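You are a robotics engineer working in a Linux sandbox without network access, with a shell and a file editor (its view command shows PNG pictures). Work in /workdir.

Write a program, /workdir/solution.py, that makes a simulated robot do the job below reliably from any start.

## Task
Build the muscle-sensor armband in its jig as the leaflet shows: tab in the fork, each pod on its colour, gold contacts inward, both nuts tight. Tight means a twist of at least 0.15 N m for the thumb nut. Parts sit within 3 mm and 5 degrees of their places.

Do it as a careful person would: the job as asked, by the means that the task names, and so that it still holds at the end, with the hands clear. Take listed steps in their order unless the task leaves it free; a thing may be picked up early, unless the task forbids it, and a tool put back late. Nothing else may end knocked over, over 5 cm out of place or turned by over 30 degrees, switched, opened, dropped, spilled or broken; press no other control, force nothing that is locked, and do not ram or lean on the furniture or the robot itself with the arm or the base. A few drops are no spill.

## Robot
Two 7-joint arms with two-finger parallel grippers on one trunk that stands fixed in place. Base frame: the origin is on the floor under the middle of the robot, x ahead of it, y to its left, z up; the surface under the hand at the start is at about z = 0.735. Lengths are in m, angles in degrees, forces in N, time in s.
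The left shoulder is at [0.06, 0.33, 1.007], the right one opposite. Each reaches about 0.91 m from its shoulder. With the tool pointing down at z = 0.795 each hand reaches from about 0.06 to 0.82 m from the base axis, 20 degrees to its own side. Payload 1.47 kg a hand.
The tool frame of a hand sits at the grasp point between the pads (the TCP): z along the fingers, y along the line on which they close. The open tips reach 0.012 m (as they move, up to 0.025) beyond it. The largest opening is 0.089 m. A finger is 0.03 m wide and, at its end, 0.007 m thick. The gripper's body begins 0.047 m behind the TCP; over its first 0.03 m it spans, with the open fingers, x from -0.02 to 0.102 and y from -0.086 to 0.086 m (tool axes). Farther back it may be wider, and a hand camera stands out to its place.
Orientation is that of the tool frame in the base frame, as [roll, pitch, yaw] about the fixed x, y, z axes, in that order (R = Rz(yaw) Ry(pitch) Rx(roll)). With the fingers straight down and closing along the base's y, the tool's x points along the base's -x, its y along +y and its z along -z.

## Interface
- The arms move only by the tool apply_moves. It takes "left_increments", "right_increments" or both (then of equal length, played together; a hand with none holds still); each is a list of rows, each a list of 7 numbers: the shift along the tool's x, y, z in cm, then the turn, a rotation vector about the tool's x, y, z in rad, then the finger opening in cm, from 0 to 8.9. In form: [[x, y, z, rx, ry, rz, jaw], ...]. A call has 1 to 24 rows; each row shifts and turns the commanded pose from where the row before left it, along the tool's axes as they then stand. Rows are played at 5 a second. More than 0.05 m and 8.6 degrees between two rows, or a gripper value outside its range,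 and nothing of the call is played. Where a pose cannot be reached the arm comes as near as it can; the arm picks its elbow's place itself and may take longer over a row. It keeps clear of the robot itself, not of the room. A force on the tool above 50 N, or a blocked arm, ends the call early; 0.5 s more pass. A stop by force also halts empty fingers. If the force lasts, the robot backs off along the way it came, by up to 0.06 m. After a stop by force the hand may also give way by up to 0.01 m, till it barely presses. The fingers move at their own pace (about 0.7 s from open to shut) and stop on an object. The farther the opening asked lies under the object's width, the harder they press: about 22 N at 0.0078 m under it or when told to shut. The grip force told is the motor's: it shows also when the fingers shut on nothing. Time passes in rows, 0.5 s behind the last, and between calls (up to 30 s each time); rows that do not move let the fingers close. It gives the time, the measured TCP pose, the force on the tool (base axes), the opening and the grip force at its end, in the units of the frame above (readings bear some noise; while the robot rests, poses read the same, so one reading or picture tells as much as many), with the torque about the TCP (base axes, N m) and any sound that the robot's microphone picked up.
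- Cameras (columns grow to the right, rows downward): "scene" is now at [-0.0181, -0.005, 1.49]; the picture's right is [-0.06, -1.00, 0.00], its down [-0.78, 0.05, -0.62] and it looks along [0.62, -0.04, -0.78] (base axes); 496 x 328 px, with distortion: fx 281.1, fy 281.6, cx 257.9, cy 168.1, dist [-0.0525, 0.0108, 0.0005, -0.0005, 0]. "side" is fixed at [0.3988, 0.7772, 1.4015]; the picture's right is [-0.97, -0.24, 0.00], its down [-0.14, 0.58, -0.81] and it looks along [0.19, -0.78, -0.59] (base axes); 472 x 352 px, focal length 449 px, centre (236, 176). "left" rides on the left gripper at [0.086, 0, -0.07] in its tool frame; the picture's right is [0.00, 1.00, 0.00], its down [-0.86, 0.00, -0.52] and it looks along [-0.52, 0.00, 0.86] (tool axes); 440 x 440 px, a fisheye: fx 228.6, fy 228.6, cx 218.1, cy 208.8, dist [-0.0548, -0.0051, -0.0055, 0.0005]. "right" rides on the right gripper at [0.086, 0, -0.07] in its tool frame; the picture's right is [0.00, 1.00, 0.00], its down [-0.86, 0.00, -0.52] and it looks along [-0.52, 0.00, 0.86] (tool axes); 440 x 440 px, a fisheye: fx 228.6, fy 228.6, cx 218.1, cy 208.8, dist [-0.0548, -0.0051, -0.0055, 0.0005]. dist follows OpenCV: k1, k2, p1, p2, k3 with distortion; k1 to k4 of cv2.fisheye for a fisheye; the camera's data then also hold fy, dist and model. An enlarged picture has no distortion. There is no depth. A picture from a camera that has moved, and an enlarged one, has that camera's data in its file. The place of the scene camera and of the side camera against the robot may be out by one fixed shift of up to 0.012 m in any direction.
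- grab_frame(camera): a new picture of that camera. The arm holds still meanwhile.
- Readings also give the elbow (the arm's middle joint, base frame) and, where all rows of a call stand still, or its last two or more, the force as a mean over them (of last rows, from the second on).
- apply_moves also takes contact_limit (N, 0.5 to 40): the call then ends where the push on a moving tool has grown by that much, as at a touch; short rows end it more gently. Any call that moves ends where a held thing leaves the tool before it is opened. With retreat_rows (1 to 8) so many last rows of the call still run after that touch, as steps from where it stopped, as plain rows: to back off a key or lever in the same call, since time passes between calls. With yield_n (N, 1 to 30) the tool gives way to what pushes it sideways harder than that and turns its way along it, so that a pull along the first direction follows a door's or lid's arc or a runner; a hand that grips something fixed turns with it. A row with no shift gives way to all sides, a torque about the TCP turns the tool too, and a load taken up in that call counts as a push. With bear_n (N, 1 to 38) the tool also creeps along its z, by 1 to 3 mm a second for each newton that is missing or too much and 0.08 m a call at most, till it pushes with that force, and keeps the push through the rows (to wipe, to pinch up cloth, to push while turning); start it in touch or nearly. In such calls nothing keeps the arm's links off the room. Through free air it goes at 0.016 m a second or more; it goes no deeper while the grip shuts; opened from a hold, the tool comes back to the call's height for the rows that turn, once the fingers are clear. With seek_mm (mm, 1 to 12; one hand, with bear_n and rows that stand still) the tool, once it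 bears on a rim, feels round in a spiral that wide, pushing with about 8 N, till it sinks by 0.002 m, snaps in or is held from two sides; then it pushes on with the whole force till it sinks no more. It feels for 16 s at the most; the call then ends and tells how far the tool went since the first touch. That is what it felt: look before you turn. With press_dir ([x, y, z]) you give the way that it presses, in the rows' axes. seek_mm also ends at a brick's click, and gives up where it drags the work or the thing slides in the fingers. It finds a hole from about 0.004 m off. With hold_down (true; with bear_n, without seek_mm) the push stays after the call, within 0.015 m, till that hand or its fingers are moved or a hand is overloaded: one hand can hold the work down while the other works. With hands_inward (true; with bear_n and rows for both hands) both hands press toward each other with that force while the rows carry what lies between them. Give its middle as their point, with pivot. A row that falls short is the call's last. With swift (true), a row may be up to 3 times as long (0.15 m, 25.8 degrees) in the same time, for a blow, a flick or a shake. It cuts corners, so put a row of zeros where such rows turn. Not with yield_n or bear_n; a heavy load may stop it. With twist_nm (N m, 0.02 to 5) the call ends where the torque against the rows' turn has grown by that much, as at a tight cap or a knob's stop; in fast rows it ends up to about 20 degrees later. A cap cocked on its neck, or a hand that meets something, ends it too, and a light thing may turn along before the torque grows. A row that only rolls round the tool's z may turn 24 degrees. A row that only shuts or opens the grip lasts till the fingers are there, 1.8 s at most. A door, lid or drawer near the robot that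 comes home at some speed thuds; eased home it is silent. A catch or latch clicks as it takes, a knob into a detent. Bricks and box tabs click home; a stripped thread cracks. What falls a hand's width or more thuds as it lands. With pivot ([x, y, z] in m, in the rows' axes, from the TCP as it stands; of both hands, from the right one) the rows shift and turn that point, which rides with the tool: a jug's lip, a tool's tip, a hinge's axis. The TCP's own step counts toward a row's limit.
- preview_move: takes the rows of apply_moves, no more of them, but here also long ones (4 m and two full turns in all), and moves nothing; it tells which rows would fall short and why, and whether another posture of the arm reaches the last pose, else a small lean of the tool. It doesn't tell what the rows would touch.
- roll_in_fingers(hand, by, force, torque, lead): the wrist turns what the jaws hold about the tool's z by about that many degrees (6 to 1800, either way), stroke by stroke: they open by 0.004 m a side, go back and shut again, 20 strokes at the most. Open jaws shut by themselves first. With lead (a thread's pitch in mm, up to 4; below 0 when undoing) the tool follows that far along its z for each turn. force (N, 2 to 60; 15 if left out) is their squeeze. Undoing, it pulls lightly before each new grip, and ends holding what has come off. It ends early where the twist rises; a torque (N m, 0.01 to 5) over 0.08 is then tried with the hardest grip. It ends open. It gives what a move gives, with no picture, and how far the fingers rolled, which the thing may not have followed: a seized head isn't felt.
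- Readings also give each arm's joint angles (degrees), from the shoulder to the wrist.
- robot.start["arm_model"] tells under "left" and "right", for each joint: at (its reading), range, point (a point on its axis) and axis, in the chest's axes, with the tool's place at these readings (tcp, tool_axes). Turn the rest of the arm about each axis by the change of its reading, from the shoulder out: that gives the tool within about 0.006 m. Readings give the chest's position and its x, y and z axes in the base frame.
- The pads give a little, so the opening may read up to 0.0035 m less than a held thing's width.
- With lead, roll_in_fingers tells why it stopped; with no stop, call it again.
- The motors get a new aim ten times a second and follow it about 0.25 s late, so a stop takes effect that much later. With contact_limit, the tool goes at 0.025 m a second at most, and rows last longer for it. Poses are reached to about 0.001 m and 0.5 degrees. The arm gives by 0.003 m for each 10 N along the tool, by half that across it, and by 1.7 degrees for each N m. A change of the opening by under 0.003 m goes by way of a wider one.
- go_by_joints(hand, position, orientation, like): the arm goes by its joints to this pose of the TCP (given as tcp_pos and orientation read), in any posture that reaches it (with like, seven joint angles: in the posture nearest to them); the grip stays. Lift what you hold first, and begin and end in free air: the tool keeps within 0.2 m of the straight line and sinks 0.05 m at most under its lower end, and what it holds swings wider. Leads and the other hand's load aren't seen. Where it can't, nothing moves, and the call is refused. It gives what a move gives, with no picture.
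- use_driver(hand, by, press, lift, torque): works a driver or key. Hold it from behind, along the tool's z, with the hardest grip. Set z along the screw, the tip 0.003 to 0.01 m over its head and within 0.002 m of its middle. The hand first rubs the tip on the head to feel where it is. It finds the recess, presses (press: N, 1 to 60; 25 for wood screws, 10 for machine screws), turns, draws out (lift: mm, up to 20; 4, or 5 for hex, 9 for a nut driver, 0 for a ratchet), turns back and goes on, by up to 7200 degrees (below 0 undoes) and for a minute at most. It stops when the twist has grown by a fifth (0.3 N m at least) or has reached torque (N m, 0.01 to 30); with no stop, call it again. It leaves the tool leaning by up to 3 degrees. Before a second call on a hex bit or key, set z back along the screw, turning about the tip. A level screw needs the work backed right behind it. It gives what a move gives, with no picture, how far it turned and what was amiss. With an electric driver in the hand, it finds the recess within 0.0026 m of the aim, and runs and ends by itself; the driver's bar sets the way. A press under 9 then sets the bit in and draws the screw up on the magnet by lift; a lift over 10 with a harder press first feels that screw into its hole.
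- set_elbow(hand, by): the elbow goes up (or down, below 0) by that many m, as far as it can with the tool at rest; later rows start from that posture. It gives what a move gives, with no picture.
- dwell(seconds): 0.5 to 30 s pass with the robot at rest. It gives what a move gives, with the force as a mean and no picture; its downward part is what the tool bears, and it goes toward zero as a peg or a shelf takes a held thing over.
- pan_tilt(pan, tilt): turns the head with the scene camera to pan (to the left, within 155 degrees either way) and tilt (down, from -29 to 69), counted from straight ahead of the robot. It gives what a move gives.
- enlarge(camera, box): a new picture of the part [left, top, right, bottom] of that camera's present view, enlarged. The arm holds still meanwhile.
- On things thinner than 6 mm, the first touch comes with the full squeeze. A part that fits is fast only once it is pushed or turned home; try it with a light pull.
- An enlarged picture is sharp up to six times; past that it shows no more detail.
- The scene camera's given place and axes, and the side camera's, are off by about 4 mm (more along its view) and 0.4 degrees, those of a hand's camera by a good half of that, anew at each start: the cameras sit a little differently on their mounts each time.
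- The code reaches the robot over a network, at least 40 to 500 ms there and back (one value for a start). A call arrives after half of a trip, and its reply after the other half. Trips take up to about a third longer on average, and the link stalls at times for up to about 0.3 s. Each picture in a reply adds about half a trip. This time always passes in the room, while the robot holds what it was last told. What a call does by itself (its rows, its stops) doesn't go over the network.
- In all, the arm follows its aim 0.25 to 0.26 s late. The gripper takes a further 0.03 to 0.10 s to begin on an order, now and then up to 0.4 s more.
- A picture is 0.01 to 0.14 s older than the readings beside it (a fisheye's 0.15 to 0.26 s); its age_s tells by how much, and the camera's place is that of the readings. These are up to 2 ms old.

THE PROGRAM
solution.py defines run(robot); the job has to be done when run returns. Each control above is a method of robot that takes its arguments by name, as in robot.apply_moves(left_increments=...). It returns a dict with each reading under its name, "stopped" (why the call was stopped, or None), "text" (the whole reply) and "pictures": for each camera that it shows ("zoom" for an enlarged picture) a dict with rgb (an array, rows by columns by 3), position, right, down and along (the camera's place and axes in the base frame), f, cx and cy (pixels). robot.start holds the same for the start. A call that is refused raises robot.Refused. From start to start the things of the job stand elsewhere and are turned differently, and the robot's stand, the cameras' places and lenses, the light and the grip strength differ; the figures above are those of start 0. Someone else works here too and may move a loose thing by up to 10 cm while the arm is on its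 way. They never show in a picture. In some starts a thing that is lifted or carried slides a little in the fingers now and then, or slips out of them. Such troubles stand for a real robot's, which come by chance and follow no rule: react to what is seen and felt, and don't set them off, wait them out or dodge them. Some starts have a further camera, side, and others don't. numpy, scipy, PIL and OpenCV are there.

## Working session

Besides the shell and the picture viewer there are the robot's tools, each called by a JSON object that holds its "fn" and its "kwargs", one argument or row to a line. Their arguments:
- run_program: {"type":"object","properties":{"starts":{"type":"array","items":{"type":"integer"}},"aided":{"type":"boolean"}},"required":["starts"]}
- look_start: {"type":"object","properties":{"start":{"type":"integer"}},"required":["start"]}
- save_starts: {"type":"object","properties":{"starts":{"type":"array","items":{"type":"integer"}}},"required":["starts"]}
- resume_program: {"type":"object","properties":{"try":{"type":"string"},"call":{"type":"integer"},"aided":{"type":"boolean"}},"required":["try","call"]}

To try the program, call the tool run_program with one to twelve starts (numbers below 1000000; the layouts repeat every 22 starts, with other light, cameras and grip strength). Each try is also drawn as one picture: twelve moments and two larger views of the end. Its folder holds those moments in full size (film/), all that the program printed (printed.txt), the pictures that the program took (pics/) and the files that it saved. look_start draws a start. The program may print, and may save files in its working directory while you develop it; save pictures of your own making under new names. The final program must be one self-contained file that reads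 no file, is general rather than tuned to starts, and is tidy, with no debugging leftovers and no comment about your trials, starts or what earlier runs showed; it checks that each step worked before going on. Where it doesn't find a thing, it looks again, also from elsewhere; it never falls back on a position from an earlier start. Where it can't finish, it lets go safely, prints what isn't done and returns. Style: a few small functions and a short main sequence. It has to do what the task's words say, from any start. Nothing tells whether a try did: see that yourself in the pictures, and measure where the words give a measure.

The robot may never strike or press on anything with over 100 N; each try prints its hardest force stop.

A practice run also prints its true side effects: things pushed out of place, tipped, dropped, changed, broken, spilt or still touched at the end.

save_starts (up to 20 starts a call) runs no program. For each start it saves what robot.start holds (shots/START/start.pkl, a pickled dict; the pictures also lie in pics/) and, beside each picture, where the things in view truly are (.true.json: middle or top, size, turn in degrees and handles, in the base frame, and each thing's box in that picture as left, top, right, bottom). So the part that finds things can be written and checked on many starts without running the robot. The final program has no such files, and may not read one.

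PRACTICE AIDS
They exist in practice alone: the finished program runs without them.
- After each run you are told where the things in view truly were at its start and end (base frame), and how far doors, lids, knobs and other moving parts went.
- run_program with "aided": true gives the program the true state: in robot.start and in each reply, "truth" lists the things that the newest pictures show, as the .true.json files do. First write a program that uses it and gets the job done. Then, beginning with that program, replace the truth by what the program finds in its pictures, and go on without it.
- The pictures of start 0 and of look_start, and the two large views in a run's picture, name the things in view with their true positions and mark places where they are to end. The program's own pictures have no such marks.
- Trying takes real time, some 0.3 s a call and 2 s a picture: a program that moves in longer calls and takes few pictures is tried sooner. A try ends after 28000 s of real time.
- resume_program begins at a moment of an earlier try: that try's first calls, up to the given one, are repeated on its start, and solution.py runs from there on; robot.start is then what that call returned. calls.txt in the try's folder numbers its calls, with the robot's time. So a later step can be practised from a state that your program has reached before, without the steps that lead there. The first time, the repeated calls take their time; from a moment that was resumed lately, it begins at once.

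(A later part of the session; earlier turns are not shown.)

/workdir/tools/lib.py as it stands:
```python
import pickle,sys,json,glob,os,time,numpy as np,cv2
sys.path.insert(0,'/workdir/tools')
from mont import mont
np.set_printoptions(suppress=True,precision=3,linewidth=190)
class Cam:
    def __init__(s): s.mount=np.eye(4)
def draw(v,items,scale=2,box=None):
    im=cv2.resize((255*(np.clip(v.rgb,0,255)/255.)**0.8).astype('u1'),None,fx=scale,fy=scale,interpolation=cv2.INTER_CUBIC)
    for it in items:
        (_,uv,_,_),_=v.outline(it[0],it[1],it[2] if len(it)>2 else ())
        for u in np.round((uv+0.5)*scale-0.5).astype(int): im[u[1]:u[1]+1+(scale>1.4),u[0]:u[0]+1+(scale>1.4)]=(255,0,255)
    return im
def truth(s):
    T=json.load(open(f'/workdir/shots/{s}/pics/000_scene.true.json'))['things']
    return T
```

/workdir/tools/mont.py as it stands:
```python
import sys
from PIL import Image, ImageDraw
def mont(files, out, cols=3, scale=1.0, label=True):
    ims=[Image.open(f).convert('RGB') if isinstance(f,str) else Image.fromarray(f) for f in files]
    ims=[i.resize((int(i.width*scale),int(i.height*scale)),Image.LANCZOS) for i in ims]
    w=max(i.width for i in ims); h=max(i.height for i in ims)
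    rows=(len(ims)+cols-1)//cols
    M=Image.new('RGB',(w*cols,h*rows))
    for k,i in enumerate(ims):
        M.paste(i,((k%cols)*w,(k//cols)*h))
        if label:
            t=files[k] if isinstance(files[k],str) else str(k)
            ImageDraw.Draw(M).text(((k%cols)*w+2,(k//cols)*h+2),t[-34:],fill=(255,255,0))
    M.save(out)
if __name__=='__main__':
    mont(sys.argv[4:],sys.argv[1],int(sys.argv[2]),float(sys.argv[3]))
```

```bash
cd /workdir && cat tools/fitlib.py tools/lg.sh tools/raw.py tools/mock.py dev/x4.py; cp -r src src_v2; ls runs/013_start4 | head -30; W=200 tools/lg.sh runs/013_start4 | head -150
```

```text
exec(open('tools/lib.py').read())
for f in sorted(glob.glob('src/*.py')): exec(open(f).read())
np.set_printoptions(precision=2)
SH={}
def shape_for(tag):
    name=tag.split('_',1)[1]
    if name not in SH: SH[name]={'pod ring':pod_ring_shape,'top ring':top_ring_shape}.get(name,nut_shape if 'nut' in name else lambda:pod_shape(name.split()[0]))()
    return SH[name]
def load(p):
    d=pickle.load(open(p,'rb')); c=Cam(); c.mount=d['mount']; d['V']=[View(c,v['told'],v['f'],v['centre'],v['rgb'].astype('f4'),v['hands']) for v in d['views']]; d['shape']=shape_for(d['tag']); return d
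EYE=pose([0.086,0,-0.07],np.array([[0,1,0],[-0.8562,0,-0.5166],[-0.5166,0,0.8562]]).T)
def tool_of(v): return v.told@inv(EYE)
def dd(A,B): return np.r_[(A-B)[:3,3]*1000,np.degrees(rotvec(A[:3,:3]@B[:3,:3].T))]
#!/bin/bash
# lg.sh run_folder [from_time to_time]: log without plain moves
awk -v a=${2:-0} -v b=${3:-99999} '($1+0>=a && $1+0<=b)' runs/$1/log.txt | grep -v "^ *[0-9.]*      move .*[0-9] $" | grep -v "      jump\| state \|call .* apply_moves {'contact_limit'" | cut -c1-${W:-210}
exec(open('tools/fitlib.py').read())
ims=[]
for p in sys.argv[4:]:
    d=load(p)
    for v in d['V']: ims.append(draw(v,[],1))
mont(ims,sys.argv[1],int(sys.argv[2]),float(sys.argv[3]),False)
# planner-only simulation: true poses, perfect motion
exec(open('tools/lib.py').read())
for f in sorted(glob.glob('src/*.py')): exec(open(f).read())
PREP=pickle.load(open('v/prep.pkl','rb'))
names='red orange yellow green blue purple white black'.split()
class Robot:
    Refused=ValueError
    def __init__(s,start): s.start=start; s.r=dict(start,stopped=None); s.hold=None; s.t=0
    def set(s,h,T,jaw=None):
        s.r[h+'_tcp_pos']=T[:3,3]; s.r[h+'_orientation']=Rotation.from_matrix(T[:3,:3]).as_euler('xyz',degrees=True)
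        arm=s.cell.arms[h=='right']; q=arm.posture(T)
        if q is not None: s.r[h+'_joint angles']=np.degrees(q)
        if jaw is not None:
            old=s.r[h+'_finger_gap']; s.r[h+'_finger_gap']=jaw+0.009 if jaw<0.018 and s.cell.arms[h=='right'].jaw<0.018 else jaw
        return dict(s.r)
    def apply_moves(s,**k):
        for h in('left','right'):
            if h+'_increments' in k:
                arm=s.cell.arms[h=='right']; T=arm.pose
                for r in k[h+'_increments']:
                    T=T@pose(np.array(r[:3])/100,turn(r[3:6])); s.t+=0.2
                    c=clearance(hand_boxes(max(r[6]/100,0.017))[2:],T,s.cell.leaflet.cloud)
                    if c<0.003 or arm.spare(T)<-0.003: print('    !! leaflet %.1f spare %.1f'%(c*1000,arm.spare(T)*1000),T[:3,3])
                s.t+=0.7
                return s.set(h,T,r[6]/100)
    def go_by_joints(s,hand,position,orientation,like): s.t+=3; return s.set(hand,pose(position,Rotation.from_euler('xyz',orientation,degrees=True).as_matrix()))
    def roll_in_fingers(s,**k): return dict(s.r,stopped='x')
Cell.survey=lambda s:[s.park(a) for a in s.arms]
Cell.inspect=lambda s,a,p:None
def measure(cell,arm,part,grip): part.pose=arm.pose@inv(grip.pose); return grip
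_plan=plan
def plan(cell,part,goals):
    t=time.time(); r=_plan(cell,part,goals); cell.last=r,time.time()-t; return r
_tr=transfer
def transfer(cell,part,goals):
    p=part.middle; _tr(cell,part,goals); (arm,g,T),t=cell.last
    print('  %-11s %s -> %s %-5s w%.0f gtilt %.0f tilt %.0f c%.1f  %.1fs'%(part.name,p[:2],'SEAT' if part.done else part.middle[:2],arm.name,g.width*1000,angle(g.pose[:3,2],-Z),angle(T[:3,2],-Z),g.cost,t))
def setup(s):
    robot=Robot(pickle.load(open(f'shots/{s}/start.pkl','rb'))); cell=Cell(robot); robot.cell=cell; P=PREP[s]; J=P['J']; L=P['L']
    d=pickle.load(open(f'runs/006_start{s}/tiles.pkl','rb')); v=stitch(cell.head,d['tiles']); cell.head.mount=P['mount']; cell.overview=v
    if s==1:
        J2=pose([0.704,0.1,TABLE],J[:3,:3]); L=J2@inv(J)@L; cell.head.mount=inv(v.told)@J2@inv(J)@v.pose; J=J2
    cell.jig.pose=J; cell.head.look=lambda *a:v; cell.head_pose=v.told; cell.find_obstacles(); cell.leaflet.pose=L@pose(-0.004*Y); print('wall',cell.wall[0,1],'clutter',len(cell.clutter))
    if 0: pass
    T=truth(s); by={p.name:p for p in cell.parts}
    for c,t in zip(names,[t for t in T if t['name']=='sensor pod']):
        p=by[c+' pod']
        if t['tilt']<5: p.pose=pose([*t['centre'][:2],t['foot_top_z'][0]],about(Z,t['yaw']+180))@pose([0,0.001,0])
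        else: p.pose=locate([v],p.shape,resting(p.shape,np.array(t['centre']),t['foot_top_z'][0],LYING,range(0,360,15)),0.01,ON_FLOOR)[0]
    for n,t in zip(('first nut','second nut'),[t for t in T if t['name']=='thumb nut']): by[n].pose=pose([*t['centre'][:2],t['foot_top_z'][0]])
    for t in T:
        if 'ring' in t['name']:
            p=by[t['name']]; p.pose=locate([v],p.shape,resting(p.shape,np.array(t['centre']),TABLE,UPRIGHT,p.yaws),0.02,ON_FLOOR)[0]
    for p in cell.parts: p.grade=1
    for a in cell.arms: a.jump(a.home)
    return robot,cell
if __name__=='__main__':
  for s in map(int,sys.argv[1:]):
    robot,cell=setup(s); print('start',s,cell.jig.pose[:3,3],[len(list(cell.poses_to_look_from(a,cell.jig.middle,0.27))) for a in cell.arms])
    try:
        for p in cell.parts: assemble(cell,p)
    except Trouble as e: print('FAIL',e)
    print('time',robot.t); sys.stdout.flush()

def txt(r): return ' / '.join(l for l in r['text'].split('\n') if not l.startswith(('left_', 'right_', 'chest', 'head', 'time', 'left j', 'right j')))
def still(arm, n=2, **k):
    r = arm.link('apply_moves', **{f'{arm.name}_increments': [[0, 0, 0, 0, 0, 0, arm.jaw * 100]] * n}, **k)
    arm.aim = arm.pose
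    return r
def run(robot):
    cell = restore(robot, '/workdir/runs/013_start4/state_0146.pkl')
    cell.look_over_table()
    part = cell.parts[1]; goals = seat_goals(cell, part)
    cell.inspect(approach(cell, part, goals)[0], part)
    arm, grip = pick(cell, part, goals)
    for mode, dx, dy in [('seek', 0, 0), ('seek', 1, 0), ('seek', 1.7, 0), ('seek', 3, 0), ('seek', 0, 1.7), ('seek', 0, -3), ('seek', -3, 2), ('yield', 1.2, 0), ('yield', 0, 1.2), ('yield', -1.8, 0), ('bear', 1.2, 0), ('bear', 0, 1.2), ('bear', -1.8, 0), ('seek', -4, 0)]:
        goal, T, grip = bring(cell, arm, part, grip, goals)
        P = pose(goal.pose[:3, :3] @ [dx / 1000, dy / 1000, 0]) @ T
        left = lower(arm, P, goal.entry)
        t0 = arm.link.now['time_s']; before = arm.pose
        down = (arm.pose[:3, :3].T @ -Z).tolist()
        k = dict(seek=dict(bear_n=10, seek_mm=5, press_dir=down), bear=dict(bear_n=10, press_dir=down)).get(mode, dict(bear_n=10, yield_n=1, press_dir=down))
        try:
            r = still(arm, 2 if mode == 'seek' else 10, **k)
        except Trouble as e:
            print(mode, e); continue
        R = goal.pose[:3, :3].T
        print(mode, dx, dy, 'left %.1f' % (left * 1000), 'at', R @ (before - T)[:3, 3] * 1000, '->', R @ (arm.pose - T)[:3, 3] * 1000, 'rot', np.degrees(rotvec(arm.pose[:3, :3] @ T[:3, :3].T)), 'F', arm.read('force'), 't %.1f' % (arm.link.now['time_s'] - t0), txt(r))
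cal_left.pkl
cal_right.pkl
calls.txt
film
film.png
log.txt
o001_cal.jpg
o002_cal.jpg
o003_cal.jpg
o004_cal.jpg
o005_cal.jpg
o006_cal.jpg
o007_cal.jpg
o008_cal.jpg
o009_cal.jpg
o010_cal.jpg
o011_survey.jpg
o012.pkl
o012_inspect_yellowpod.jpg
o013.pkl
o013_held_yellowpod.jpg
o014.pkl
o014_inspect_yellowpod.jpg
o015_survey.jpg
o016.pkl
o016_inspect_whitepod.jpg
o017.pkl
o017_held_whitepod.jpg
o018.pkl
o018_inspect_whitepod.jpgawk: fatal: cannot open file `runs/runs/013_start4/log.txt' for reading: No such file or directory
```

View /workdir/start0/pics/000_scene.png

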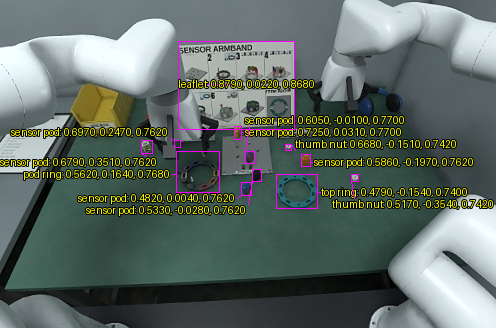

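```bash
cd /workdir && W=220 tools/lg.sh 013_start4 | head -190; cat tools/lib.py
```

```text
  53.3 calibrate left (656.0 99.9 735.0|yaw -89.9 tilt 0.0) mount [ 2.  -0.2  2.9] [0.04, 0.06, -0.09] [('o001', '0.69'), ('o002', '0.69'), ('o003', '0.50'), ('o004', '0.51'), ('o005', '0.58'), ('o006', '0.56')] leaflet 
  90.9 calibrate right (656.0 99.9 735.0|yaw -89.9 tilt 0.0) mount [ 1.5  2.1 -0.9] [0.0, 0.26, -0.09] [('o007', '0.53'), ('o008', '0.54'), ('o009', '0.60'), ('o010', '0.62')] leaflet (808.9 76.0 734.9|yaw -91.2 tilt 0.4
 102.9 survey o011 real 333 total 502
 102.9   found pod ring 0.84 (631.1 284.9 735.0|yaw -69.0 tilt 0.0)
 102.9   found green pod 0.75 (704.2 494.9 735.0|yaw 33.0 tilt 0.0)
 102.9   found yellow pod 0.84 (561.3 69.4 743.0|yaw 31.5 tilt 0.0)
 102.9   found orange pod 0.92 (633.6 -291.3 735.0|yaw 107.0 tilt 0.0)
 102.9   found red pod 0.88 (766.3 1.3 735.0|yaw 53.7 tilt 0.0)
 102.9   found black pod 0.62 (608.0 -353.0 735.0|yaw -30.8 tilt 0.0)
 102.9   found white pod 0.64 (693.2 103.1 743.0|yaw -54.6 tilt 0.0)
 102.9   found purple pod 0.89 (500.7 202.6 735.0|yaw 66.3 tilt 0.0)
 102.9   found blue pod 0.77 (474.2 -255.3 735.0|yaw -136.4 tilt 0.0)
 102.9   found top ring 0.95 (642.7 -61.5 735.0|yaw 27.2 tilt 0.0)
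 102.9   found first nut 0.84 (815.1 -260.5 735.0|yaw -0.4 tilt 0.0)
 102.9   found second nut 0.93 (475.8 -123.6 735.0|yaw 1.3 tilt 0.0)
 102.9   plan yellow pod ('right', '(0.0 -0.9 50.0|yaw -0.0 tilt 0.0)', 0.0168, '(561.8 68.6 793.0|yaw 31.5 tilt 0.0)') real 2.9
 102.9 TRANSFER yellow pod aside (561.3 69.4 743.0|yaw 31.5 tilt 0.0)
 102.9   plan yellow pod ('right', '(0.0 -0.9 50.0|yaw -0.0 tilt 0.0)', 0.0168, '(561.8 68.6 793.0|yaw 31.5 tilt 0.0)') real 3.0
 143.4   inspect yellow pod o012 g0.71 m79 (560.9 69.5 743.6|yaw 33.3 tilt 0.4) d[-0.4  0.1  0.5] r[-0.2  0.4  1.8]
 143.4   plan yellow pod ('right', '(0.0 -0.9 50.0|yaw -0.0 tilt 0.0)', 0.0168, '(561.7 68.9 793.6|yaw 33.3 tilt 0.4)') real 0.8
 160.3   measure yellow pod o013 g0.74 m102 g0.74 m102 (489.7 49.0 820.7|yaw 47.0 tilt 2.4) in tool d[-0.9  0.7  1.6] r[-0.6  2.6 -2.2]
 170.2   lower: left -0.3
 179.3   inspect yellow pod o014 g0.81 m94 (490.9 51.4 735.2|yaw 42.5 tilt 0.1) d[0.9 1.4 0.2] r[ 0.  -0.1 -2.5]
 179.3 RESULT yellow pod not seated (490.9 51.4 735.2|yaw 42.5 tilt 0.1)
 186.4 survey o015 real 17 total 608
 186.4   plan white pod ('left', '(0.0 -0.9 50.0|yaw 90.0 tilt 0.0)', 0.026, '(692.5 102.6 793.0|yaw 35.4 tilt 0.0)') real 1.0
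 186.4 TRANSFER white pod aside (693.2 103.1 743.0|yaw -54.6 tilt 0.0)
 186.4   plan white pod ('left', '(0.0 -0.9 50.0|yaw 90.0 tilt 0.0)', 0.026, '(692.5 102.6 793.0|yaw 35.4 tilt 0.0)') real 1.0
 203.2   inspect white pod o016 g0.68 m77 (692.6 102.9 742.6|yaw -54.1 tilt 0.1) d[-0.6 -0.2 -0.4] r[-0.1 -0.   0.5]
 203.2   plan white pod ('left', '(0.0 -0.9 50.0|yaw 90.0 tilt 0.0)', 0.026, '(691.8 102.4 792.6|yaw 35.9 tilt 0.1)') real 1.2
 221.0   measure white pod o017 g0.73 m100 g0.70 m97 (497.3 -30.7 820.6|yaw -45.5 tilt 1.5) in tool d[-1.   0.1  1.4] r[0.2 1.5 0.4]
 230.6   lower: left -1.6
 239.9   inspect white pod o018 g0.88 m113 (499.4 -29.6 734.6|yaw -44.7 tilt 0.1) d[ 1.4  0.4 -0.5] r[-0.1  0.1  0.3]
 239.9 RESULT white pod not seated (499.4 -29.6 734.6|yaw -44.7 tilt 0.1)
 247.6 survey o019 real 42 total 725
 247.6   plan pod ring ('left', '(42.9 -31.2 27.5|yaw 54.0 tilt 0.0)', 0.0185, '(617.5 233.7 762.5|yaw -15.0 tilt 0.0)') real 0.9
 247.6 TRANSFER pod ring seat (631.1 284.9 735.0|yaw -69.0 tilt 0.0)
 247.6   plan pod ring ('left', '(42.9 -31.2 27.5|yaw 54.0 tilt 0.0)', 0.0185, '(617.5 233.7 762.5|yaw -15.0 tilt 0.0)') real 0.7
 263.9   inspect pod ring o020 g0.62 m561 (630.9 285.0 734.9|yaw -69.0 tilt 0.1) d[-0.2  0.1 -0.2] r[ 0.   0.1 -0. ]
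 263.9   plan pod ring ('left', '(42.9 -31.2 27.5|yaw 54.0 tilt 0.0)', 0.0185, '(617.2 233.8 762.4|yaw -15.0 tilt 0.1)') real 0.3
 283.9   measure pod ring o021 g0.77 m668 g0.77 m668 (657.3 99.5 821.3|yaw -90.8 tilt 0.0) in tool d[ 1.4 -0.6  0.1] r[ 0.  -0.   1.1]
 296.7   lower: left -0.3
 306.1   inspect pod ring o022 g0.62 m549 (655.6 100.0 742.5|yaw -89.8 tilt 0.3) d[-0.4  0.  -0.5] r[0.2 0.1 0.1]
 306.1 RESULT pod ring done (655.6 100.0 742.5|yaw -89.8 tilt 0.3)
 316.7 survey o023 real 18 total 820
 316.7   plan green pod ('left', '(0.0 -0.9 50.0|yaw -0.0 tilt 0.0)', 0.0168, '(704.7 494.2 785.0|yaw 33.0 tilt 0.0)') real 0.8
 316.7 TRANSFER green pod seat (704.2 494.9 735.0|yaw 33.0 tilt 0.0)
 316.7   plan green pod ('left', '(0.0 -0.9 50.0|yaw -0.0 tilt 0.0)', 0.0168, '(704.7 494.2 785.0|yaw 33.0 tilt 0.0)') real 1.0
 331.9   inspect green pod o024 g0.76 m83 (704.5 494.1 735.1|yaw 33.1 tilt 1.6) d[ 0.3 -0.9  0.1] r[-1.2  1.   0.1]
 331.9   plan green pod ('left', '(0.0 -0.9 50.0|yaw -0.0 tilt 0.0)', 0.0168, '(705.8 494.4 785.1|yaw 33.1 tilt 1.6)') real 0.9
 348.3   measure green pod o025 g0.73 m98 g0.73 m98 (687.6 142.1 820.7|yaw -32.8 tilt 3.1) in tool d[0.8 0.3 1.4] r[ 0.2  3.2 -2.8]
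 358.8   lower: left 0.2
 368.0   inspect green pod o026 g0.76 m87 (686.6 142.5 743.6|yaw -37.9 tilt 0.2) d[ 0.  -0.4  0.2] r[-0.3  0.1 -2.1]
 368.0 RESULT green pod done (686.6 142.5 743.6|yaw -37.9 tilt 0.2)
 375.9 survey o027 real 17 total 913
 375.9   plan yellow pod ('left', '(4.0 -0.9 50.0|yaw -0.0 tilt 0.0)', 0.0168, '(494.4 53.5 785.2|yaw 42.5 tilt 0.1)') real 3.6
 375.9 TRANSFER yellow pod seat (490.9 51.4 735.2|yaw 42.5 tilt 0.1)
 375.9   plan yellow pod ('left', '(4.0 -0.9 50.0|yaw -0.0 tilt 0.0)', 0.0168, '(494.4 53.5 785.2|yaw 42.5 tilt 0.1)') real 3.3
 396.5   inspect yellow pod o028 g0.81 m93 (490.9 51.1 734.9|yaw 42.7 tilt 0.3) d[-0.  -0.3 -0.3] r[-0.3  0.3  0.2]
 396.5   plan yellow pod ('left', '(4.0 -0.9 50.0|yaw -0.0 tilt 0.0)', 0.0168, '(494.6 53.4 784.9|yaw 42.7 tilt 0.3)') real 4.4
 417.1   measure yellow pod o029 g0.61 m74 g0.61 m77 (706.5 116.7 821.9|yaw -71.9 tilt 1.2) in tool d[ 0.7 -0.6  0.3] r[ 0.2  1.5 -0. ]
 427.4   lower: left 0.4
 436.2   inspect yellow pod o030 g0.74 m84 (706.0 117.7 742.6|yaw -71.8 tilt 0.6) d[ 0.   1.1 -0.6] r[-0.8 -0.2 -0. ]
 436.2 RESULT yellow pod done (706.0 117.7 742.6|yaw -71.8 tilt 0.6)
 443.3 survey o031 real 13 total 1005
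 443.3   plan orange pod ('right', '(7.5 -0.9 48.5|yaw 180.0 tilt 15.0)', 0.0168, '(632.3 -283.9 783.5|yaw -73.0 tilt 15.0)') real 3.2
 443.3 TRANSFER orange pod seat (633.6 -291.3 735.0|yaw 107.0 tilt 0.0)
 443.3   plan orange pod ('right', '(7.5 -0.9 48.5|yaw 180.0 tilt 15.0)', 0.0168, '(632.3 -283.9 783.5|yaw -73.0 tilt 15.0)') real 3.4
 463.7   inspect orange pod o032 g0.81 m81 (631.9 -291.0 735.0|yaw 105.4 tilt 0.5) d[-1.7  0.3 -0. ] r[-0.5 -0.  -1.6]
 463.7   plan orange pod ('right', '(7.5 -0.9 48.5|yaw 180.0 tilt 15.0)', 0.0168, '(630.7 -283.1 783.4|yaw -74.6 tilt 15.5)') real 3.0
 483.6   measure orange pod o033 g0.77 m87 g0.76 m86 (707.1 83.6 824.7|yaw -108.0 tilt 0.8) in tool d[-0.3  0.8  0.4] r[-0.1  0.5  0.1]
 494.1      move 237 right 1 {'step': 0.001, 'contact_limit': 4} (703.3 78.3 794.1|yaw 72.4 tilt 14.8) d[0.5 0.5 2.8] r[0.  0.1 0.2] F [-1.2, -0.1, 0.4] gap 16.9 22.4 ey -0.19 q3 1 q7 -47 STOP
 494.1   lower: left 0.8
 503.2   inspect orange pod o034 g0.77 m68 (707.0 84.8 744.8|yaw -107.3 tilt 0.4) d[1.  1.  1.7] r[-0.6 -0.2  0.5]
 503.2 RESULT orange pod done (707.0 84.8 744.8|yaw -107.3 tilt 0.4)
 509.9 survey o035 real 13 total 1096
 509.9   plan red pod ('left', '(0.0 2.7 49.5|yaw -90.0 tilt 15.0)', 0.026, '(764.1 2.9 784.5|yaw -36.3 tilt 15.0)') real 2.3
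 509.9 TRANSFER red pod seat (766.3 1.3 735.0|yaw 53.7 tilt 0.0)
 509.9   plan red pod ('left', '(0.0 2.7 49.5|yaw -90.0 tilt 15.0)', 0.026, '(764.1 2.9 784.5|yaw -36.3 tilt 15.0)') real 3.2
 528.2   inspect red pod o036 g0.81 m94 (765.5 1.1 734.6|yaw 55.8 tilt 0.4) d[-0.8 -0.2 -0.4] r[0.2 0.4 2.1]
 528.2   plan red pod ('left', '(0.0 2.7 49.5|yaw -90.0 tilt 15.0)', 0.026, '(763.6 2.5 784.2|yaw -34.1 tilt 14.6)') real 1.9
 547.1   measure red pod o037 g0.65 m103 g0.65 m103 (489.5 53.4 822.8|yaw 45.0 tilt 1.1) in tool d[-0.6  0.2  1.2] r[-0.2  1.   0. ]
 556.6   lower: left -1.8
 565.6   inspect red pod o038 g0.78 m90 (490.1 53.9 734.8|yaw 45.5 tilt 0.2) d[ 0.1 -0.1 -0.2] r[0.1 0.2 0.5]
 565.6 RESULT red pod not seated (490.1 53.9 734.8|yaw 45.5 tilt 0.2)
 571.5 survey o039 real 12 total 1178
 571.5   plan red pod ('left', '(0.0 -0.9 50.0|yaw 180.0 tilt 0.0)', 0.0168, '(490.9 53.2 784.8|yaw -134.5 tilt 0.2)') real 1.8
 571.5 TRANSFER red pod seat (490.1 53.9 734.8|yaw 45.5 tilt 0.2)
 571.5   plan red pod ('left', '(0.0 -0.9 50.0|yaw 180.0 tilt 0.0)', 0.0168, '(490.9 53.2 784.8|yaw -134.5 tilt 0.2)') real 1.8
 588.7   inspect red pod o040 g0.85 m103 (490.5 54.2 734.3|yaw 45.3 tilt 0.3) d[ 0.4  0.3 -0.5] r[-0.2 -0.5 -0.2]
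 588.7   plan red pod ('left', '(0.0 -0.9 50.0|yaw 180.0 tilt 0.0)', 0.0168, '(490.9 53.7 784.3|yaw -134.7 tilt 0.3)') real 1.2
 607.6   measure red pod o041 g0.71 m83 g0.72 m91 (687.8 57.1 821.1|yaw -144.2 tilt 1.7) in tool d[1.  0.8 0.6] r[-0.5  1.8  0.2]
 617.2   lower: left 0.1
 626.1   inspect red pod o042 g0.75 m75 (687.7 56.8 743.6|yaw -143.8 tilt 0.3) d[ 0.8 -0.4  0.5] r[-0.5  0.1 -0. ]
 626.1 RESULT red pod done (687.7 56.8 743.6|yaw -143.8 tilt 0.3)
 632.3 survey o043 real 16 total 1269
 632.3   plan black pod ('right', '(0.0 -0.9 50.0|yaw -0.0 tilt 0.0)', 0.0168, '(607.5 -353.7 785.0|yaw -30.8 tilt 0.0)') real 1.1
 632.3 TRANSFER black pod seat (608.0 -353.0 735.0|yaw -30.8 tilt 0.0)
 632.3   plan black pod ('right', '(0.0 -0.9 50.0|yaw -0.0 tilt 0.0)', 0.0168, '(607.5 -353.7 785.0|yaw -30.8 tilt 0.0)') real 2.0
 646.4   inspect black pod o044 g0.68 m72 (605.4 -354.0 735.1|yaw 143.3 tilt 0.9) d[-2.6 -1.   0.1] r[  0.6   1.2 174.1]
 646.4   plan black pod ('right', '(0.0 -0.9 50.0|yaw 180.0 tilt 0.0)', 0.0168, '(606.3 -352.6 785.1|yaw -36.7 tilt 0.9)') real 0.8
 663.9   measure black pod o045 g0.73 m82 g0.74 m85 (623.9 56.4 818.4|yaw 144.9 tilt 1.7) in tool d[-0.8  0.1  3.6] r[-0.4  1.9 -0.5]
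 673.7      move 336 right 1 {'step': 0.001, 'contact_limit': 4} (626.6 56.4 803.1|yaw -36.3 tilt 2.2) d[-0.1  0.7  8.1] r[ 0.2 -0.1 -0.1] F [-1.1, 0.1, -0.6] gap 16.6 22.4 ey -0.18 q3 1 q7 69 STOP
 673.7   lower: left 6.1
 677.0   measure black pod o046 g0.76 m91 g0.76 m91 (624.5 58.0 822.6|yaw 144.0 tilt 0.3) in tool d[ 0.4 -0.2  0.5] r[-0.   0.2  0.1]
 687.7      move 342 right 1 {'step': 0.001, 'contact_limit': 4} (626.1 56.6 797.7|yaw -36.3 tilt 2.2) d[-0.   1.2  2.5] r[ 0.  -0.2 -0.2] F [-1.4, 0.1, 0.6] gap 16.6 22.0 ey -0.18 q3 1 q7 69 STOP
 687.7   lower: left 0.5
 696.7   inspect black pod o047 g0.69 m71 (626.0 56.4 744.4|yaw 144.4 tilt 2.0) d[ 1.4 -0.6  1.3] r[-1.7 -1.5  0.1]
 696.7 RESULT black pod done (626.0 56.4 744.4|yaw 144.4 tilt 2.0)
 703.8 survey o048 real 15 total 1396
 703.8   plan white pod ('right', '(4.0 -0.9 50.0|yaw -0.0 tilt 0.0)', 0.0168, '(501.7 -33.0 784.6|yaw -44.7 tilt 0.1)') real 3.2
 703.8 TRANSFER white pod seat (499.4 -29.6 734.6|yaw -44.7 tilt 0.1)
 703.8   plan white pod ('right', '(4.0 -0.9 50.0|yaw -0.0 tilt 0.0)', 0.0168, '(501.7 -33.0 784.6|yaw -44.7 tilt 0.1)') real 2.7
 723.7   inspect white pod o049 g0.68 m76 (499.1 -29.0 735.1|yaw -44.9 tilt 0.4) d[-0.3  0.7  0.6] r[-0.1 -0.3 -0.2]
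 723.7   plan white pod ('right', '(4.0 -0.9 50.0|yaw -0.0 tilt 0.0)', 0.0168, '(501.1 -32.2 785.2|yaw -44.9 tilt 0.4)') real 2.4
 744.8   measure white pod o050 g0.73 m97 g0.73 m100 (605.8 83.8 822.0|yaw 107.9 tilt 1.2) in tool d[-0.   0.9  0.2] r[-0.2  1.   0.3]
 755.5      move 375 right 1 {'step': 0.001, 'contact_limit': 4} (603.9 88.2 794.8|yaw 108.6 tilt 0.9) d[-0.3  0.5  3. ] r[-0.1  0.   0.1] F [0.4, -0.8, 0.4] gap 16.8 23.9 ey -0.16 q3 2 q7 -70 STOP
 755.5   lower: left 1.0
 764.6   inspect white pod o051 g0.85 m103 (605.0 83.7 744.1|yaw 108.7 tilt 0.1) d[-0.2  0.3  0.8] r[-0.3  0.   0.4]
 764.6 RESULT white pod done (605.0 83.7 744.1|yaw 108.7 tilt 0.1)
 774.2 survey o052 real 16 total 1513
 774.2   plan purple pod ('left', '(0.0 -0.9 50.0|yaw -0.0 tilt 0.0)', 0.0168, '(501.5 202.3 785.0|yaw 66.3 tilt 0.0)') real 2.2
 774.2 TRANSFER purple pod seat (500.7 202.6 735.0|yaw 66.3 tilt 0.0)
 774.2   plan purple pod ('left', '(0.0 -0.9 50.0|yaw -0.0 tilt 0.0)', 0.0168, '(501.5 202.3 785.0|yaw 66.3 tilt 0.0)') real 2.2
 791.8   inspect purple pod o053 g0.76 m88 (500.4 202.8 734.9|yaw 66.9 tilt 0.4) d[-0.2  0.2 -0.1] r[-0.4 -0.   0.7]
 791.8   plan purple pod ('left', '(0.0 -0.9 50.0|yaw -0.0 tilt 0.0)', 0.0168, '(501.2 202.9 784.9|yaw 66.9 tilt 0.4)') real 1.1
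 810.0   measure purple pod o054 g0.81 m117 g0.81 m118 (605.0 115.9 818.6|yaw 71.8 tilt 1.5) in tool d[-0.6  0.9  3.7] r[-0.1  1.4  0.1]
 821.4   lower: left -0.5
 830.7   inspect purple pod o055 g0.77 m90 (604.9 116.1 743.4|yaw 72.0 tilt 0.5) d[-0.2 -0.1  0. ] r[-0.7  0.1 -0.2]
 830.7 RESULT purple pod done (604.9 116.1 743.4|yaw 72.0 tilt 0.5)
 837.6 survey o056 real 16 total 1620
 837.6   plan blue pod ('left', '(0.0 -0.9 50.0|yaw -0.0 tilt 0.0)', 0.0168, '(473.4 -254.4 785.0|yaw -136.4 tilt 1.0)') real 2.5
 837.6 TRANSFER blue pod seat (474.2 -255.3 735.0|yaw -136.4 tilt 0.0)
 837.6   plan blue pod ('left', '(0.0 -0.9 50.0|yaw -0.0 tilt 0.0)', 0.0168, '(473.4 -254.4 785.0|yaw -136.4 tilt 1.0)') real 2.4
 854.3   inspect blue pod o057 g0.76 m89 (474.1 -255.5 734.1|yaw -137.9 tilt 0.3) d[-0.2 -0.2 -1. ] r[-0.2 -0.2 -1.5]
 854.3   plan blue pod ('left', '(0.0 -0.9 50.0|yaw -0.0 tilt 0.0)', 0.0168, '(473.3 -254.7 784.0|yaw -137.9 tilt 0.3)') real 1.7
 874.4   measure blue pod o058 g0.77 m115 g0.78 m115 (626.3 142.1 822.4|yaw 36.6 tilt 1.4) in tool d[ 1.   1.1 -0.1] r[-0.8  1.2 -0.7]
 884.1      move 441 left 1 {'step': 0.001, 'contact_limit': 4} (625.1 141.8 797.3|yaw 36.1 tilt 1.7) d[ 0.3 -0.7  5. ] r[0.  0.  0.3] F [-0.3, -0.7, 0.0] gap 16.8 22.1 ey 0.26 q3 -0 q7 54 STOP
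 884.1   lower: left 3.0
 893.3   inspect blue pod o059 g0.71 m76 (624.1 143.8 743.9|yaw 36.0 tilt 0.9) d[-0.2  1.   0.4] r[ 0.3  0.6 -0.3]
 893.3 RESULT blue pod done (624.1 143.8 743.9|yaw 36.0 tilt 0.9)
 899.9 survey o060 real 15 total 1706
 899.9   plan top ring ('left', '(-42.9 31.2 27.5|yaw 54.0 tilt 0.0)', 0.0185, '(590.3 -53.4 762.5|yaw 81.2 tilt 0.0)') real 0.9
 899.9 TRANSFER top ring seat (642.7 -61.5 735.0|yaw 27.2 tilt 0.0)
 899.9   plan top ring ('left', '(-42.9 31.2 27.5|yaw 54.0 tilt 0.0)', 0.0185, '(590.3 -53.4 762.5|yaw 81.2 tilt 0.0)') real 0.9
 914.4   inspect top ring o061 g0.89 m509 (641.8 -61.4 735.0|yaw 27.2 tilt 0.4) d[-0.9  0.1 -0.1] r[-0.4 -0.1 -0. ]
 914.4   plan top ring ('left', '(-42.9 31.2 27.5|yaw 54.0 tilt 0.0)', 0.0185, '(589.4 -53.1 762.3|yaw 81.2 tilt 0.4)') real 0.6
 931.1    call 469 go_by_joints {'hand': 'left', 'position': [0.6863847471445832, 0.14266032341660093, 0.8512625465378582], 'like': [16.678550580992532, 42.987776011259555, 0.0, 74.13404484452991, 0.013563299919529516, 6
 931.1 TROUBLE the left arm was stopped on its way
 932.1      move 470 left 1 {} (658.3 67.2 852.0|yaw 7.4 tilt 0.4) d[-1.7 -3.4  0.3] r[-0.2  0.1 -0.3] F [0.1, 0.2, -0.5] gap 14.7 0.0 ey 0.24 q3 0 q7 31 STOP
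 936.5 survey o062 real 12 total 1761
 936.5   found top ring 0.97 (650.9 -56.1 735.0|yaw 5.1 tilt 0.0)
 936.5   plan top ring ('left', '(-42.9 31.2 27.5|yaw 54.0 tilt 0.0)', 0.0185, '(605.4 -28.8 762.5|yaw 59.1 tilt 0.0)') real 0.7
 936.5 TRANSFER top ring seat (650.9 -56.1 735.0|yaw 5.1 tilt 0.0)
 936.5   plan top ring ('left', '(-42.9 31.2 27.5|yaw 54.0 tilt 0.0)', 0.0185, '(605.4 -28.8 762.5|yaw 59.1 tilt 0.0)') real 0.8
 953.4   inspect top ring o063 g0.78 m394 (649.7 -56.0 735.5|yaw 5.1 tilt 0.1) d[-1.2  0.1  0.5] r[ 0.1 -0.1  0. ]
 953.4   plan top ring ('left', '(-42.9 31.2 27.5|yaw 54.0 tilt 0.0)', 0.0185, '(604.2 -28.8 763.0|yaw 59.1 tilt 0.1)') real 0.7
 972.6   measure top ring o064 g0.86 m414 g0.86 m414 (657.3 99.7 821.8|yaw -89.3 tilt 0.8) in tool d[ 1.3 -1.5  0.7] r[ 0.  -0.3 -0.2]
 983.6   lower: left 0.4
 993.4   inspect top ring o065 g0.89 m501 (655.4 99.9 789.1|yaw -89.7 tilt 0.1) d[-0.2  0.1  0. ] r[-0.2 -0.   0. ]
 993.4 RESULT top ring done (655.4 99.9 789.1|yaw -89.7 tilt 0.1)
1001.8 survey o066 real 20 total 1886
1001.8   plan first nut ('right', '(1.3 -0.0 32.2|yaw -0.0 tilt 15.0)', 0.0218, '(816.3 -260.5 767.2|yaw -0.4 tilt 15.0)') real 0.7
1001.8 TRANSFER first nut seat (815.1 -260.5 735.0|yaw -0.4 tilt 0.0)
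1001.8   plan first nut ('right', '(1.3 -0.0 32.2|yaw -0.0 tilt 15.0)', 0.0218, '(816.3 -260.5 767.2|yaw -0.4 tilt 15.0)') real 0.6
1015.2   inspect first nut o067 g0.88 m64 (813.1 -260.7 735.5|yaw 1.2 tilt 0.6) d[-2.  -0.2  0.5] r[-0.2 -0.5  1.7]
1015.2   plan first nut ('right', '(1.3 -0.0 32.2|yaw -0.0 tilt 15.0)', 0.0218, '(814.0 -260.6 767.7|yaw 1.3 tilt 15.5)') real 0.6
1030.9   measure first nut o068 g0.46 m23 g0.47 m24 (497.2 51.0 825.9|yaw -0.1 tilt 1.5) in tool d[-0.7 -0.9 -0. ] r[ 1.3 -0.8  0.4]
1040.7   lower: left -0.8
1050.1   inspect first nut o069 g0.84 m60 (500.5 50.1 735.8|yaw 0.3 tilt 0.8) d[2.5 0.1 0.7] r[-0.5 -0.6  0.3]
1050.1 RESULT first nut not seated (500.5 50.1 735.8|yaw 0.3 tilt 0.8)
1053.5 survey o070 real 12 total 1968
1053.5   plan first nut ('right', '(0.0 0.0 29.0|yaw -0.0 tilt 0.0)', 0.0218, '(500.2 50.4 764.8|yaw 0.3 tilt 0.8)') real 3.3
1053.5 TRANSFER first nut seat (500.5 50.1 735.8|yaw 0.3 tilt 0.8)
1053.5   plan first nut ('right', '(0.0 0.0 29.0|yaw -0.0 tilt 0.0)', 0.0218, '(500.2 50.4 764.8|yaw 0.3 tilt 0.8)') real 3.8
1070.8   inspect first nut o071 g0.85 m63 (500.7 50.3 735.9|yaw -0.6 tilt 0.7) d[0.3 0.1 0.1] r[ 0.2 -0.1 -0.9]
1070.8   plan first nut ('right', '(0.0 0.0 29.0|yaw -0.0 tilt 0.0)', 0.0218, '(500.4 50.4 764.9|yaw -0.6 tilt 0.7)') real 1.8
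1086.9   measure first nut o072 g0.60 m33 g0.59 m31 (655.7 48.1 821.4|yaw -0.2 tilt 0.7) in tool d[-0.4 -0.7  0.6] r[-0.5 -0.7  0.5]
1093.2      move 563 right 1 {'step': 0.001, 'contact_limit': 4} (656.0 46.7 833.4|yaw 0.9 tilt 0.6) d[0.  0.9 8.2] r[0.1 0.2 0.2] F [1.4, 0.5, 0.3] gap 21.3 25.0 ey -0.18 q3 2 q7 32 STOP
1093.2   lower: left 6.2
1152.6    call 564 roll_in_fingers {'hand': 'right', 'by': 1800, 'force': 15, 'torque': 0.25, 'lead': 0.8} stopped: None | fingers rolled: 1030.0 / strokes: 7
1221.2    call 565 roll_in_fingers {'hand': 'right', 'by': 1800, 'force': 15, 'torque': 0.25, 'lead': 0.8} stopped: None | fingers rolled: 1080.0 / strokes: 7
1245.1    call 566 roll_in_fingers {'hand': 'right', 'by': 1800, 'force': 15, 'torque': 0.25, 'lead': 0.8} stopped: the twist at the wrist rose to the torque asked for | fingers rolled: 107.0 / strokes: 3 / stopped: the 
1254.4   inspect first nut o073 g0.85 m63 (655.4 47.2 799.7|yaw 0.2 tilt 0.1) d[-0.5  0.5  0.9] r[-0.4 -0.1 -0.1]
1254.4 RESULT first nut done (655.4 47.2 799.7|yaw 0.2 tilt 0.1)
1258.9 survey o074 real 17 total 2456
1258.9   plan second nut ('left', '(0.0 0.0 29.0|yaw -0.0 tilt 0.0)', 0.0218, '(475.8 -123.6 764.0|yaw 1.3 tilt 0.0)') real 4.2
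1258.9 TRANSFER second nut seat (475.8 -123.6 735.0|yaw 1.3 tilt 0.0)
1258.9   plan second nut ('left', '(0.0 0.0 29.0|yaw -0.0 tilt 0.0)', 0.0218, '(475.8 -123.6 764.0|yaw 1.3 tilt 0.0)') real 1.8
1273.9   inspect second nut o075 g0.84 m62 (474.8 -123.6 734.8|yaw -2.2 tilt 0.2) d[-1.   0.  -0.2] r[ 0.1  0.2 -3.5]
import pickle,sys,json,glob,os,time,numpy as np,cv2
sys.path.insert(0,'/workdir/tools')
from mont import mont
np.set_printoptions(suppress=True,precision=3,linewidth=190)
class Cam:
    def __init__(s): s.mount=np.eye(4)
def draw(v,items,scale=2,box=None):
    im=cv2.resize((255*(np.clip(v.rgb,0,255)/255.)**0.8).astype('u1'),None,fx=scale,fy=scale,interpolation=cv2.INTER_CUBIC)
    for it in items:
        (_,uv,_,_),_=v.outline(it[0],it[1],it[2] if len(it)>2 else ())
        for u in np.round((uv+0.5)*scale-0.5).astype(int): im[u[1]:u[1]+1+(scale>1.4),u[0]:u[0]+1+(scale>1.4)]=(255,0,255)
    return im
def truth(s):
    T=json.load(open(f'/workdir/shots/{s}/pics/000_scene.true.json'))['things']
    return T
```

View /workdir/runs/013_start4/film.png

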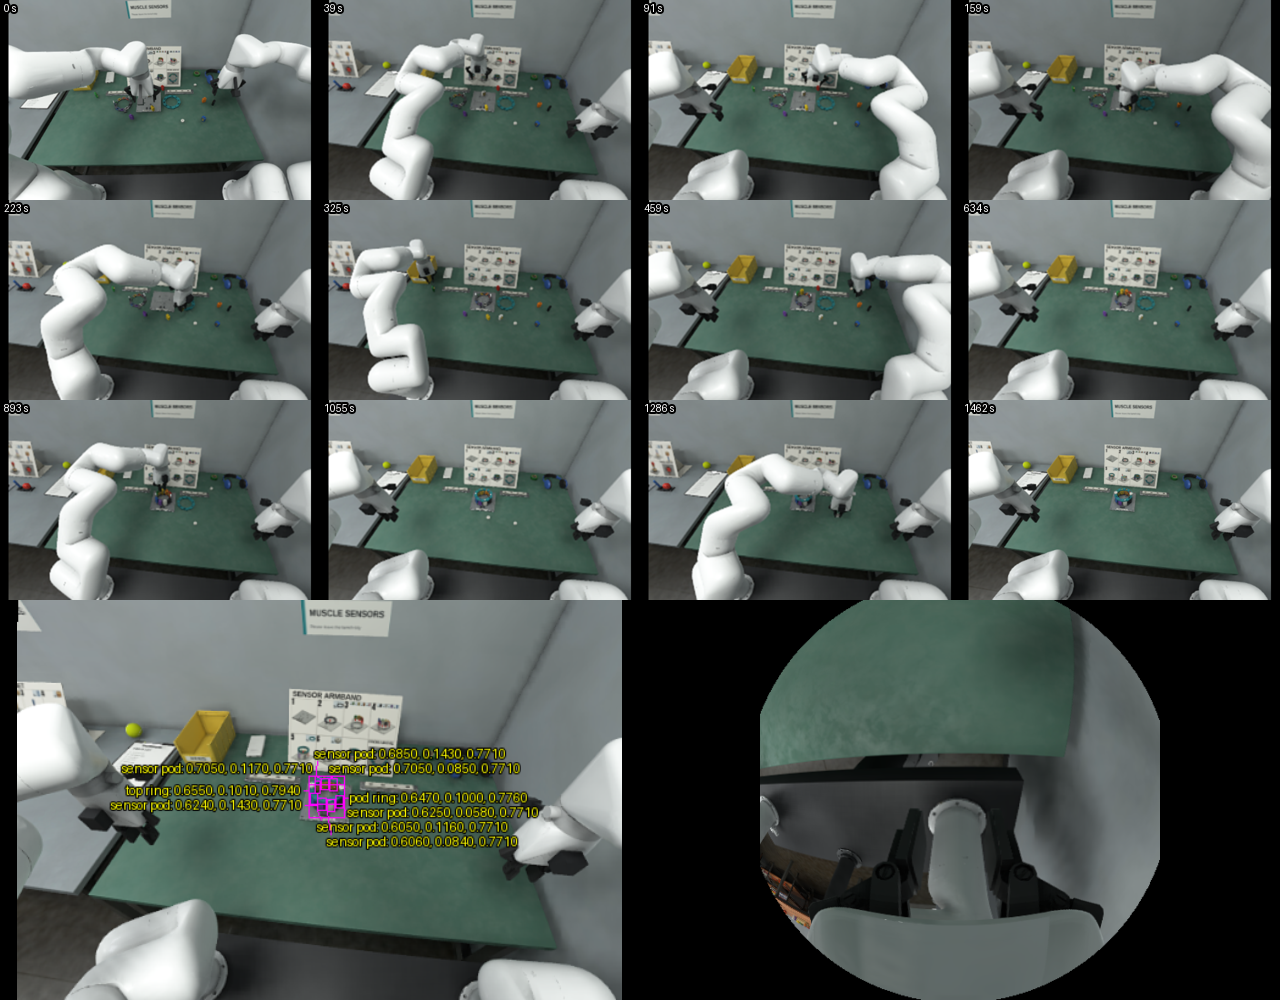

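```bash
cd /workdir && export OMP_NUM_THREADS=1 && python3 tools/raw.py v/a.jpg 3 1 runs/013_start3/o024.pkl runs/013_start3/o025.pkl runs/013_start1/o057.pkl && cat tools/t20.py | head -60; W=200 tools/lg.sh 013_start3 | grep -n "o02[2-7]"
```

```text
exec(open('tools/t19.py').read().split('S=[(load')[0])
q={'r': 2.05, 'z0': 9.3, 'z1': 45.3, 'w': 26, 'd': 15, 'fw': 10.6, 'fd': 3.8, 'tw': 14, 'td': 8, 'fh': 3.0, 'hh': 49.2, 'hw': 10.2, 'hd': 4.6, 'gw': 17.5, 'gz': 27.2, 'gp': 9.9, 'gy': -8.15, 'gh': 2.8}
sh=pod('red',q); A=[];ims=[]
for p,k in S:
    d=load(p)
    if d['T'][2,2]<0.99: continue
    if k=='inspect':
        for v in d['V']:
            T=fit([v],sh,d['T'],(0.01,0.01,5,5),d['blockers'],reaches=(1,0.6,0.5,0.5)); t=tool_of(v)
            if angle(t[:3,2],-Z)<5: A.append(np.r_[np.degrees(t[:3,:3].T@np.cross(Z,T[:3,2])),t[:3,:3].T@(T-d['T'])[:3,3]*1000])
    else:
        v=d['V'][0]; t=tool_of(v); T=fit([v],sh,d['T'],(0.01,0.01,5,5),d['blockers'],reaches=(1,0.6,0.5,0.5)); h=inv(t)@T; g=inv(t)@d['guesses'][0]
        if angle(h[:3,2],-Z)<6:
            print(p[9:],'L' if abs(d['mount'][0,3])>=0 else '',h[:3,3]*1000,g[:3,3]*1000,np.degrees(rotvec(h[:3,:3]@g[:3,:3].T)),'%.0f'%np.degrees(np.arctan2(h[1,0],h[0,0])))
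            if len(ims)<3 and 'start3' in p: ims.append(draw(v,[(sh,T)],1.5)); ims.append(draw(v,[(sh,d['guesses'][0])],1.5))
print(len(A),np.mean(A,0),np.std(A,0))
mont(ims[:4],'v/m1.jpg',2,1,False)
51: 352.3   inspect green pod o022 g0.77 m87 (566.7 485.1 734.8|yaw 37.7 tilt 0.3) d[-0.   0.2 -0.2] r[-0.2  0.2  0.1]
54: 373.6 survey o023 real 19 total 893
59: 398.7   inspect green pod o024 g0.77 m118 (604.8 435.1 743.9|yaw -142.5 tilt 89.6) d[-0.1  1.  -0.4] r[0.1 0.5 0.4]
61: 423.3   measure green pod o025 g0.76 m133 g0.77 m140 (687.5 142.8 823.9|yaw -33.9 tilt 1.4) in tool d[-0.2  1.2  1.2] r[-1.3  0.5 -1.7]
64: 436.9   measure green pod o026 g0.79 m140 g0.79 m140 (687.8 143.9 824.3|yaw -35.8 tilt 1.9) in tool d[ 0.1  0.6 -0.1] r[ 0.1 -0.7  0. ]
67: 451.5   measure green pod o027 g0.77 m136 g0.63 m118 (685.6 146.1 823.7|yaw -35.2 tilt 1.4) in tool d[-0.1 -0.2 -0.3] r[-0.3  0.5 -0.4]
```

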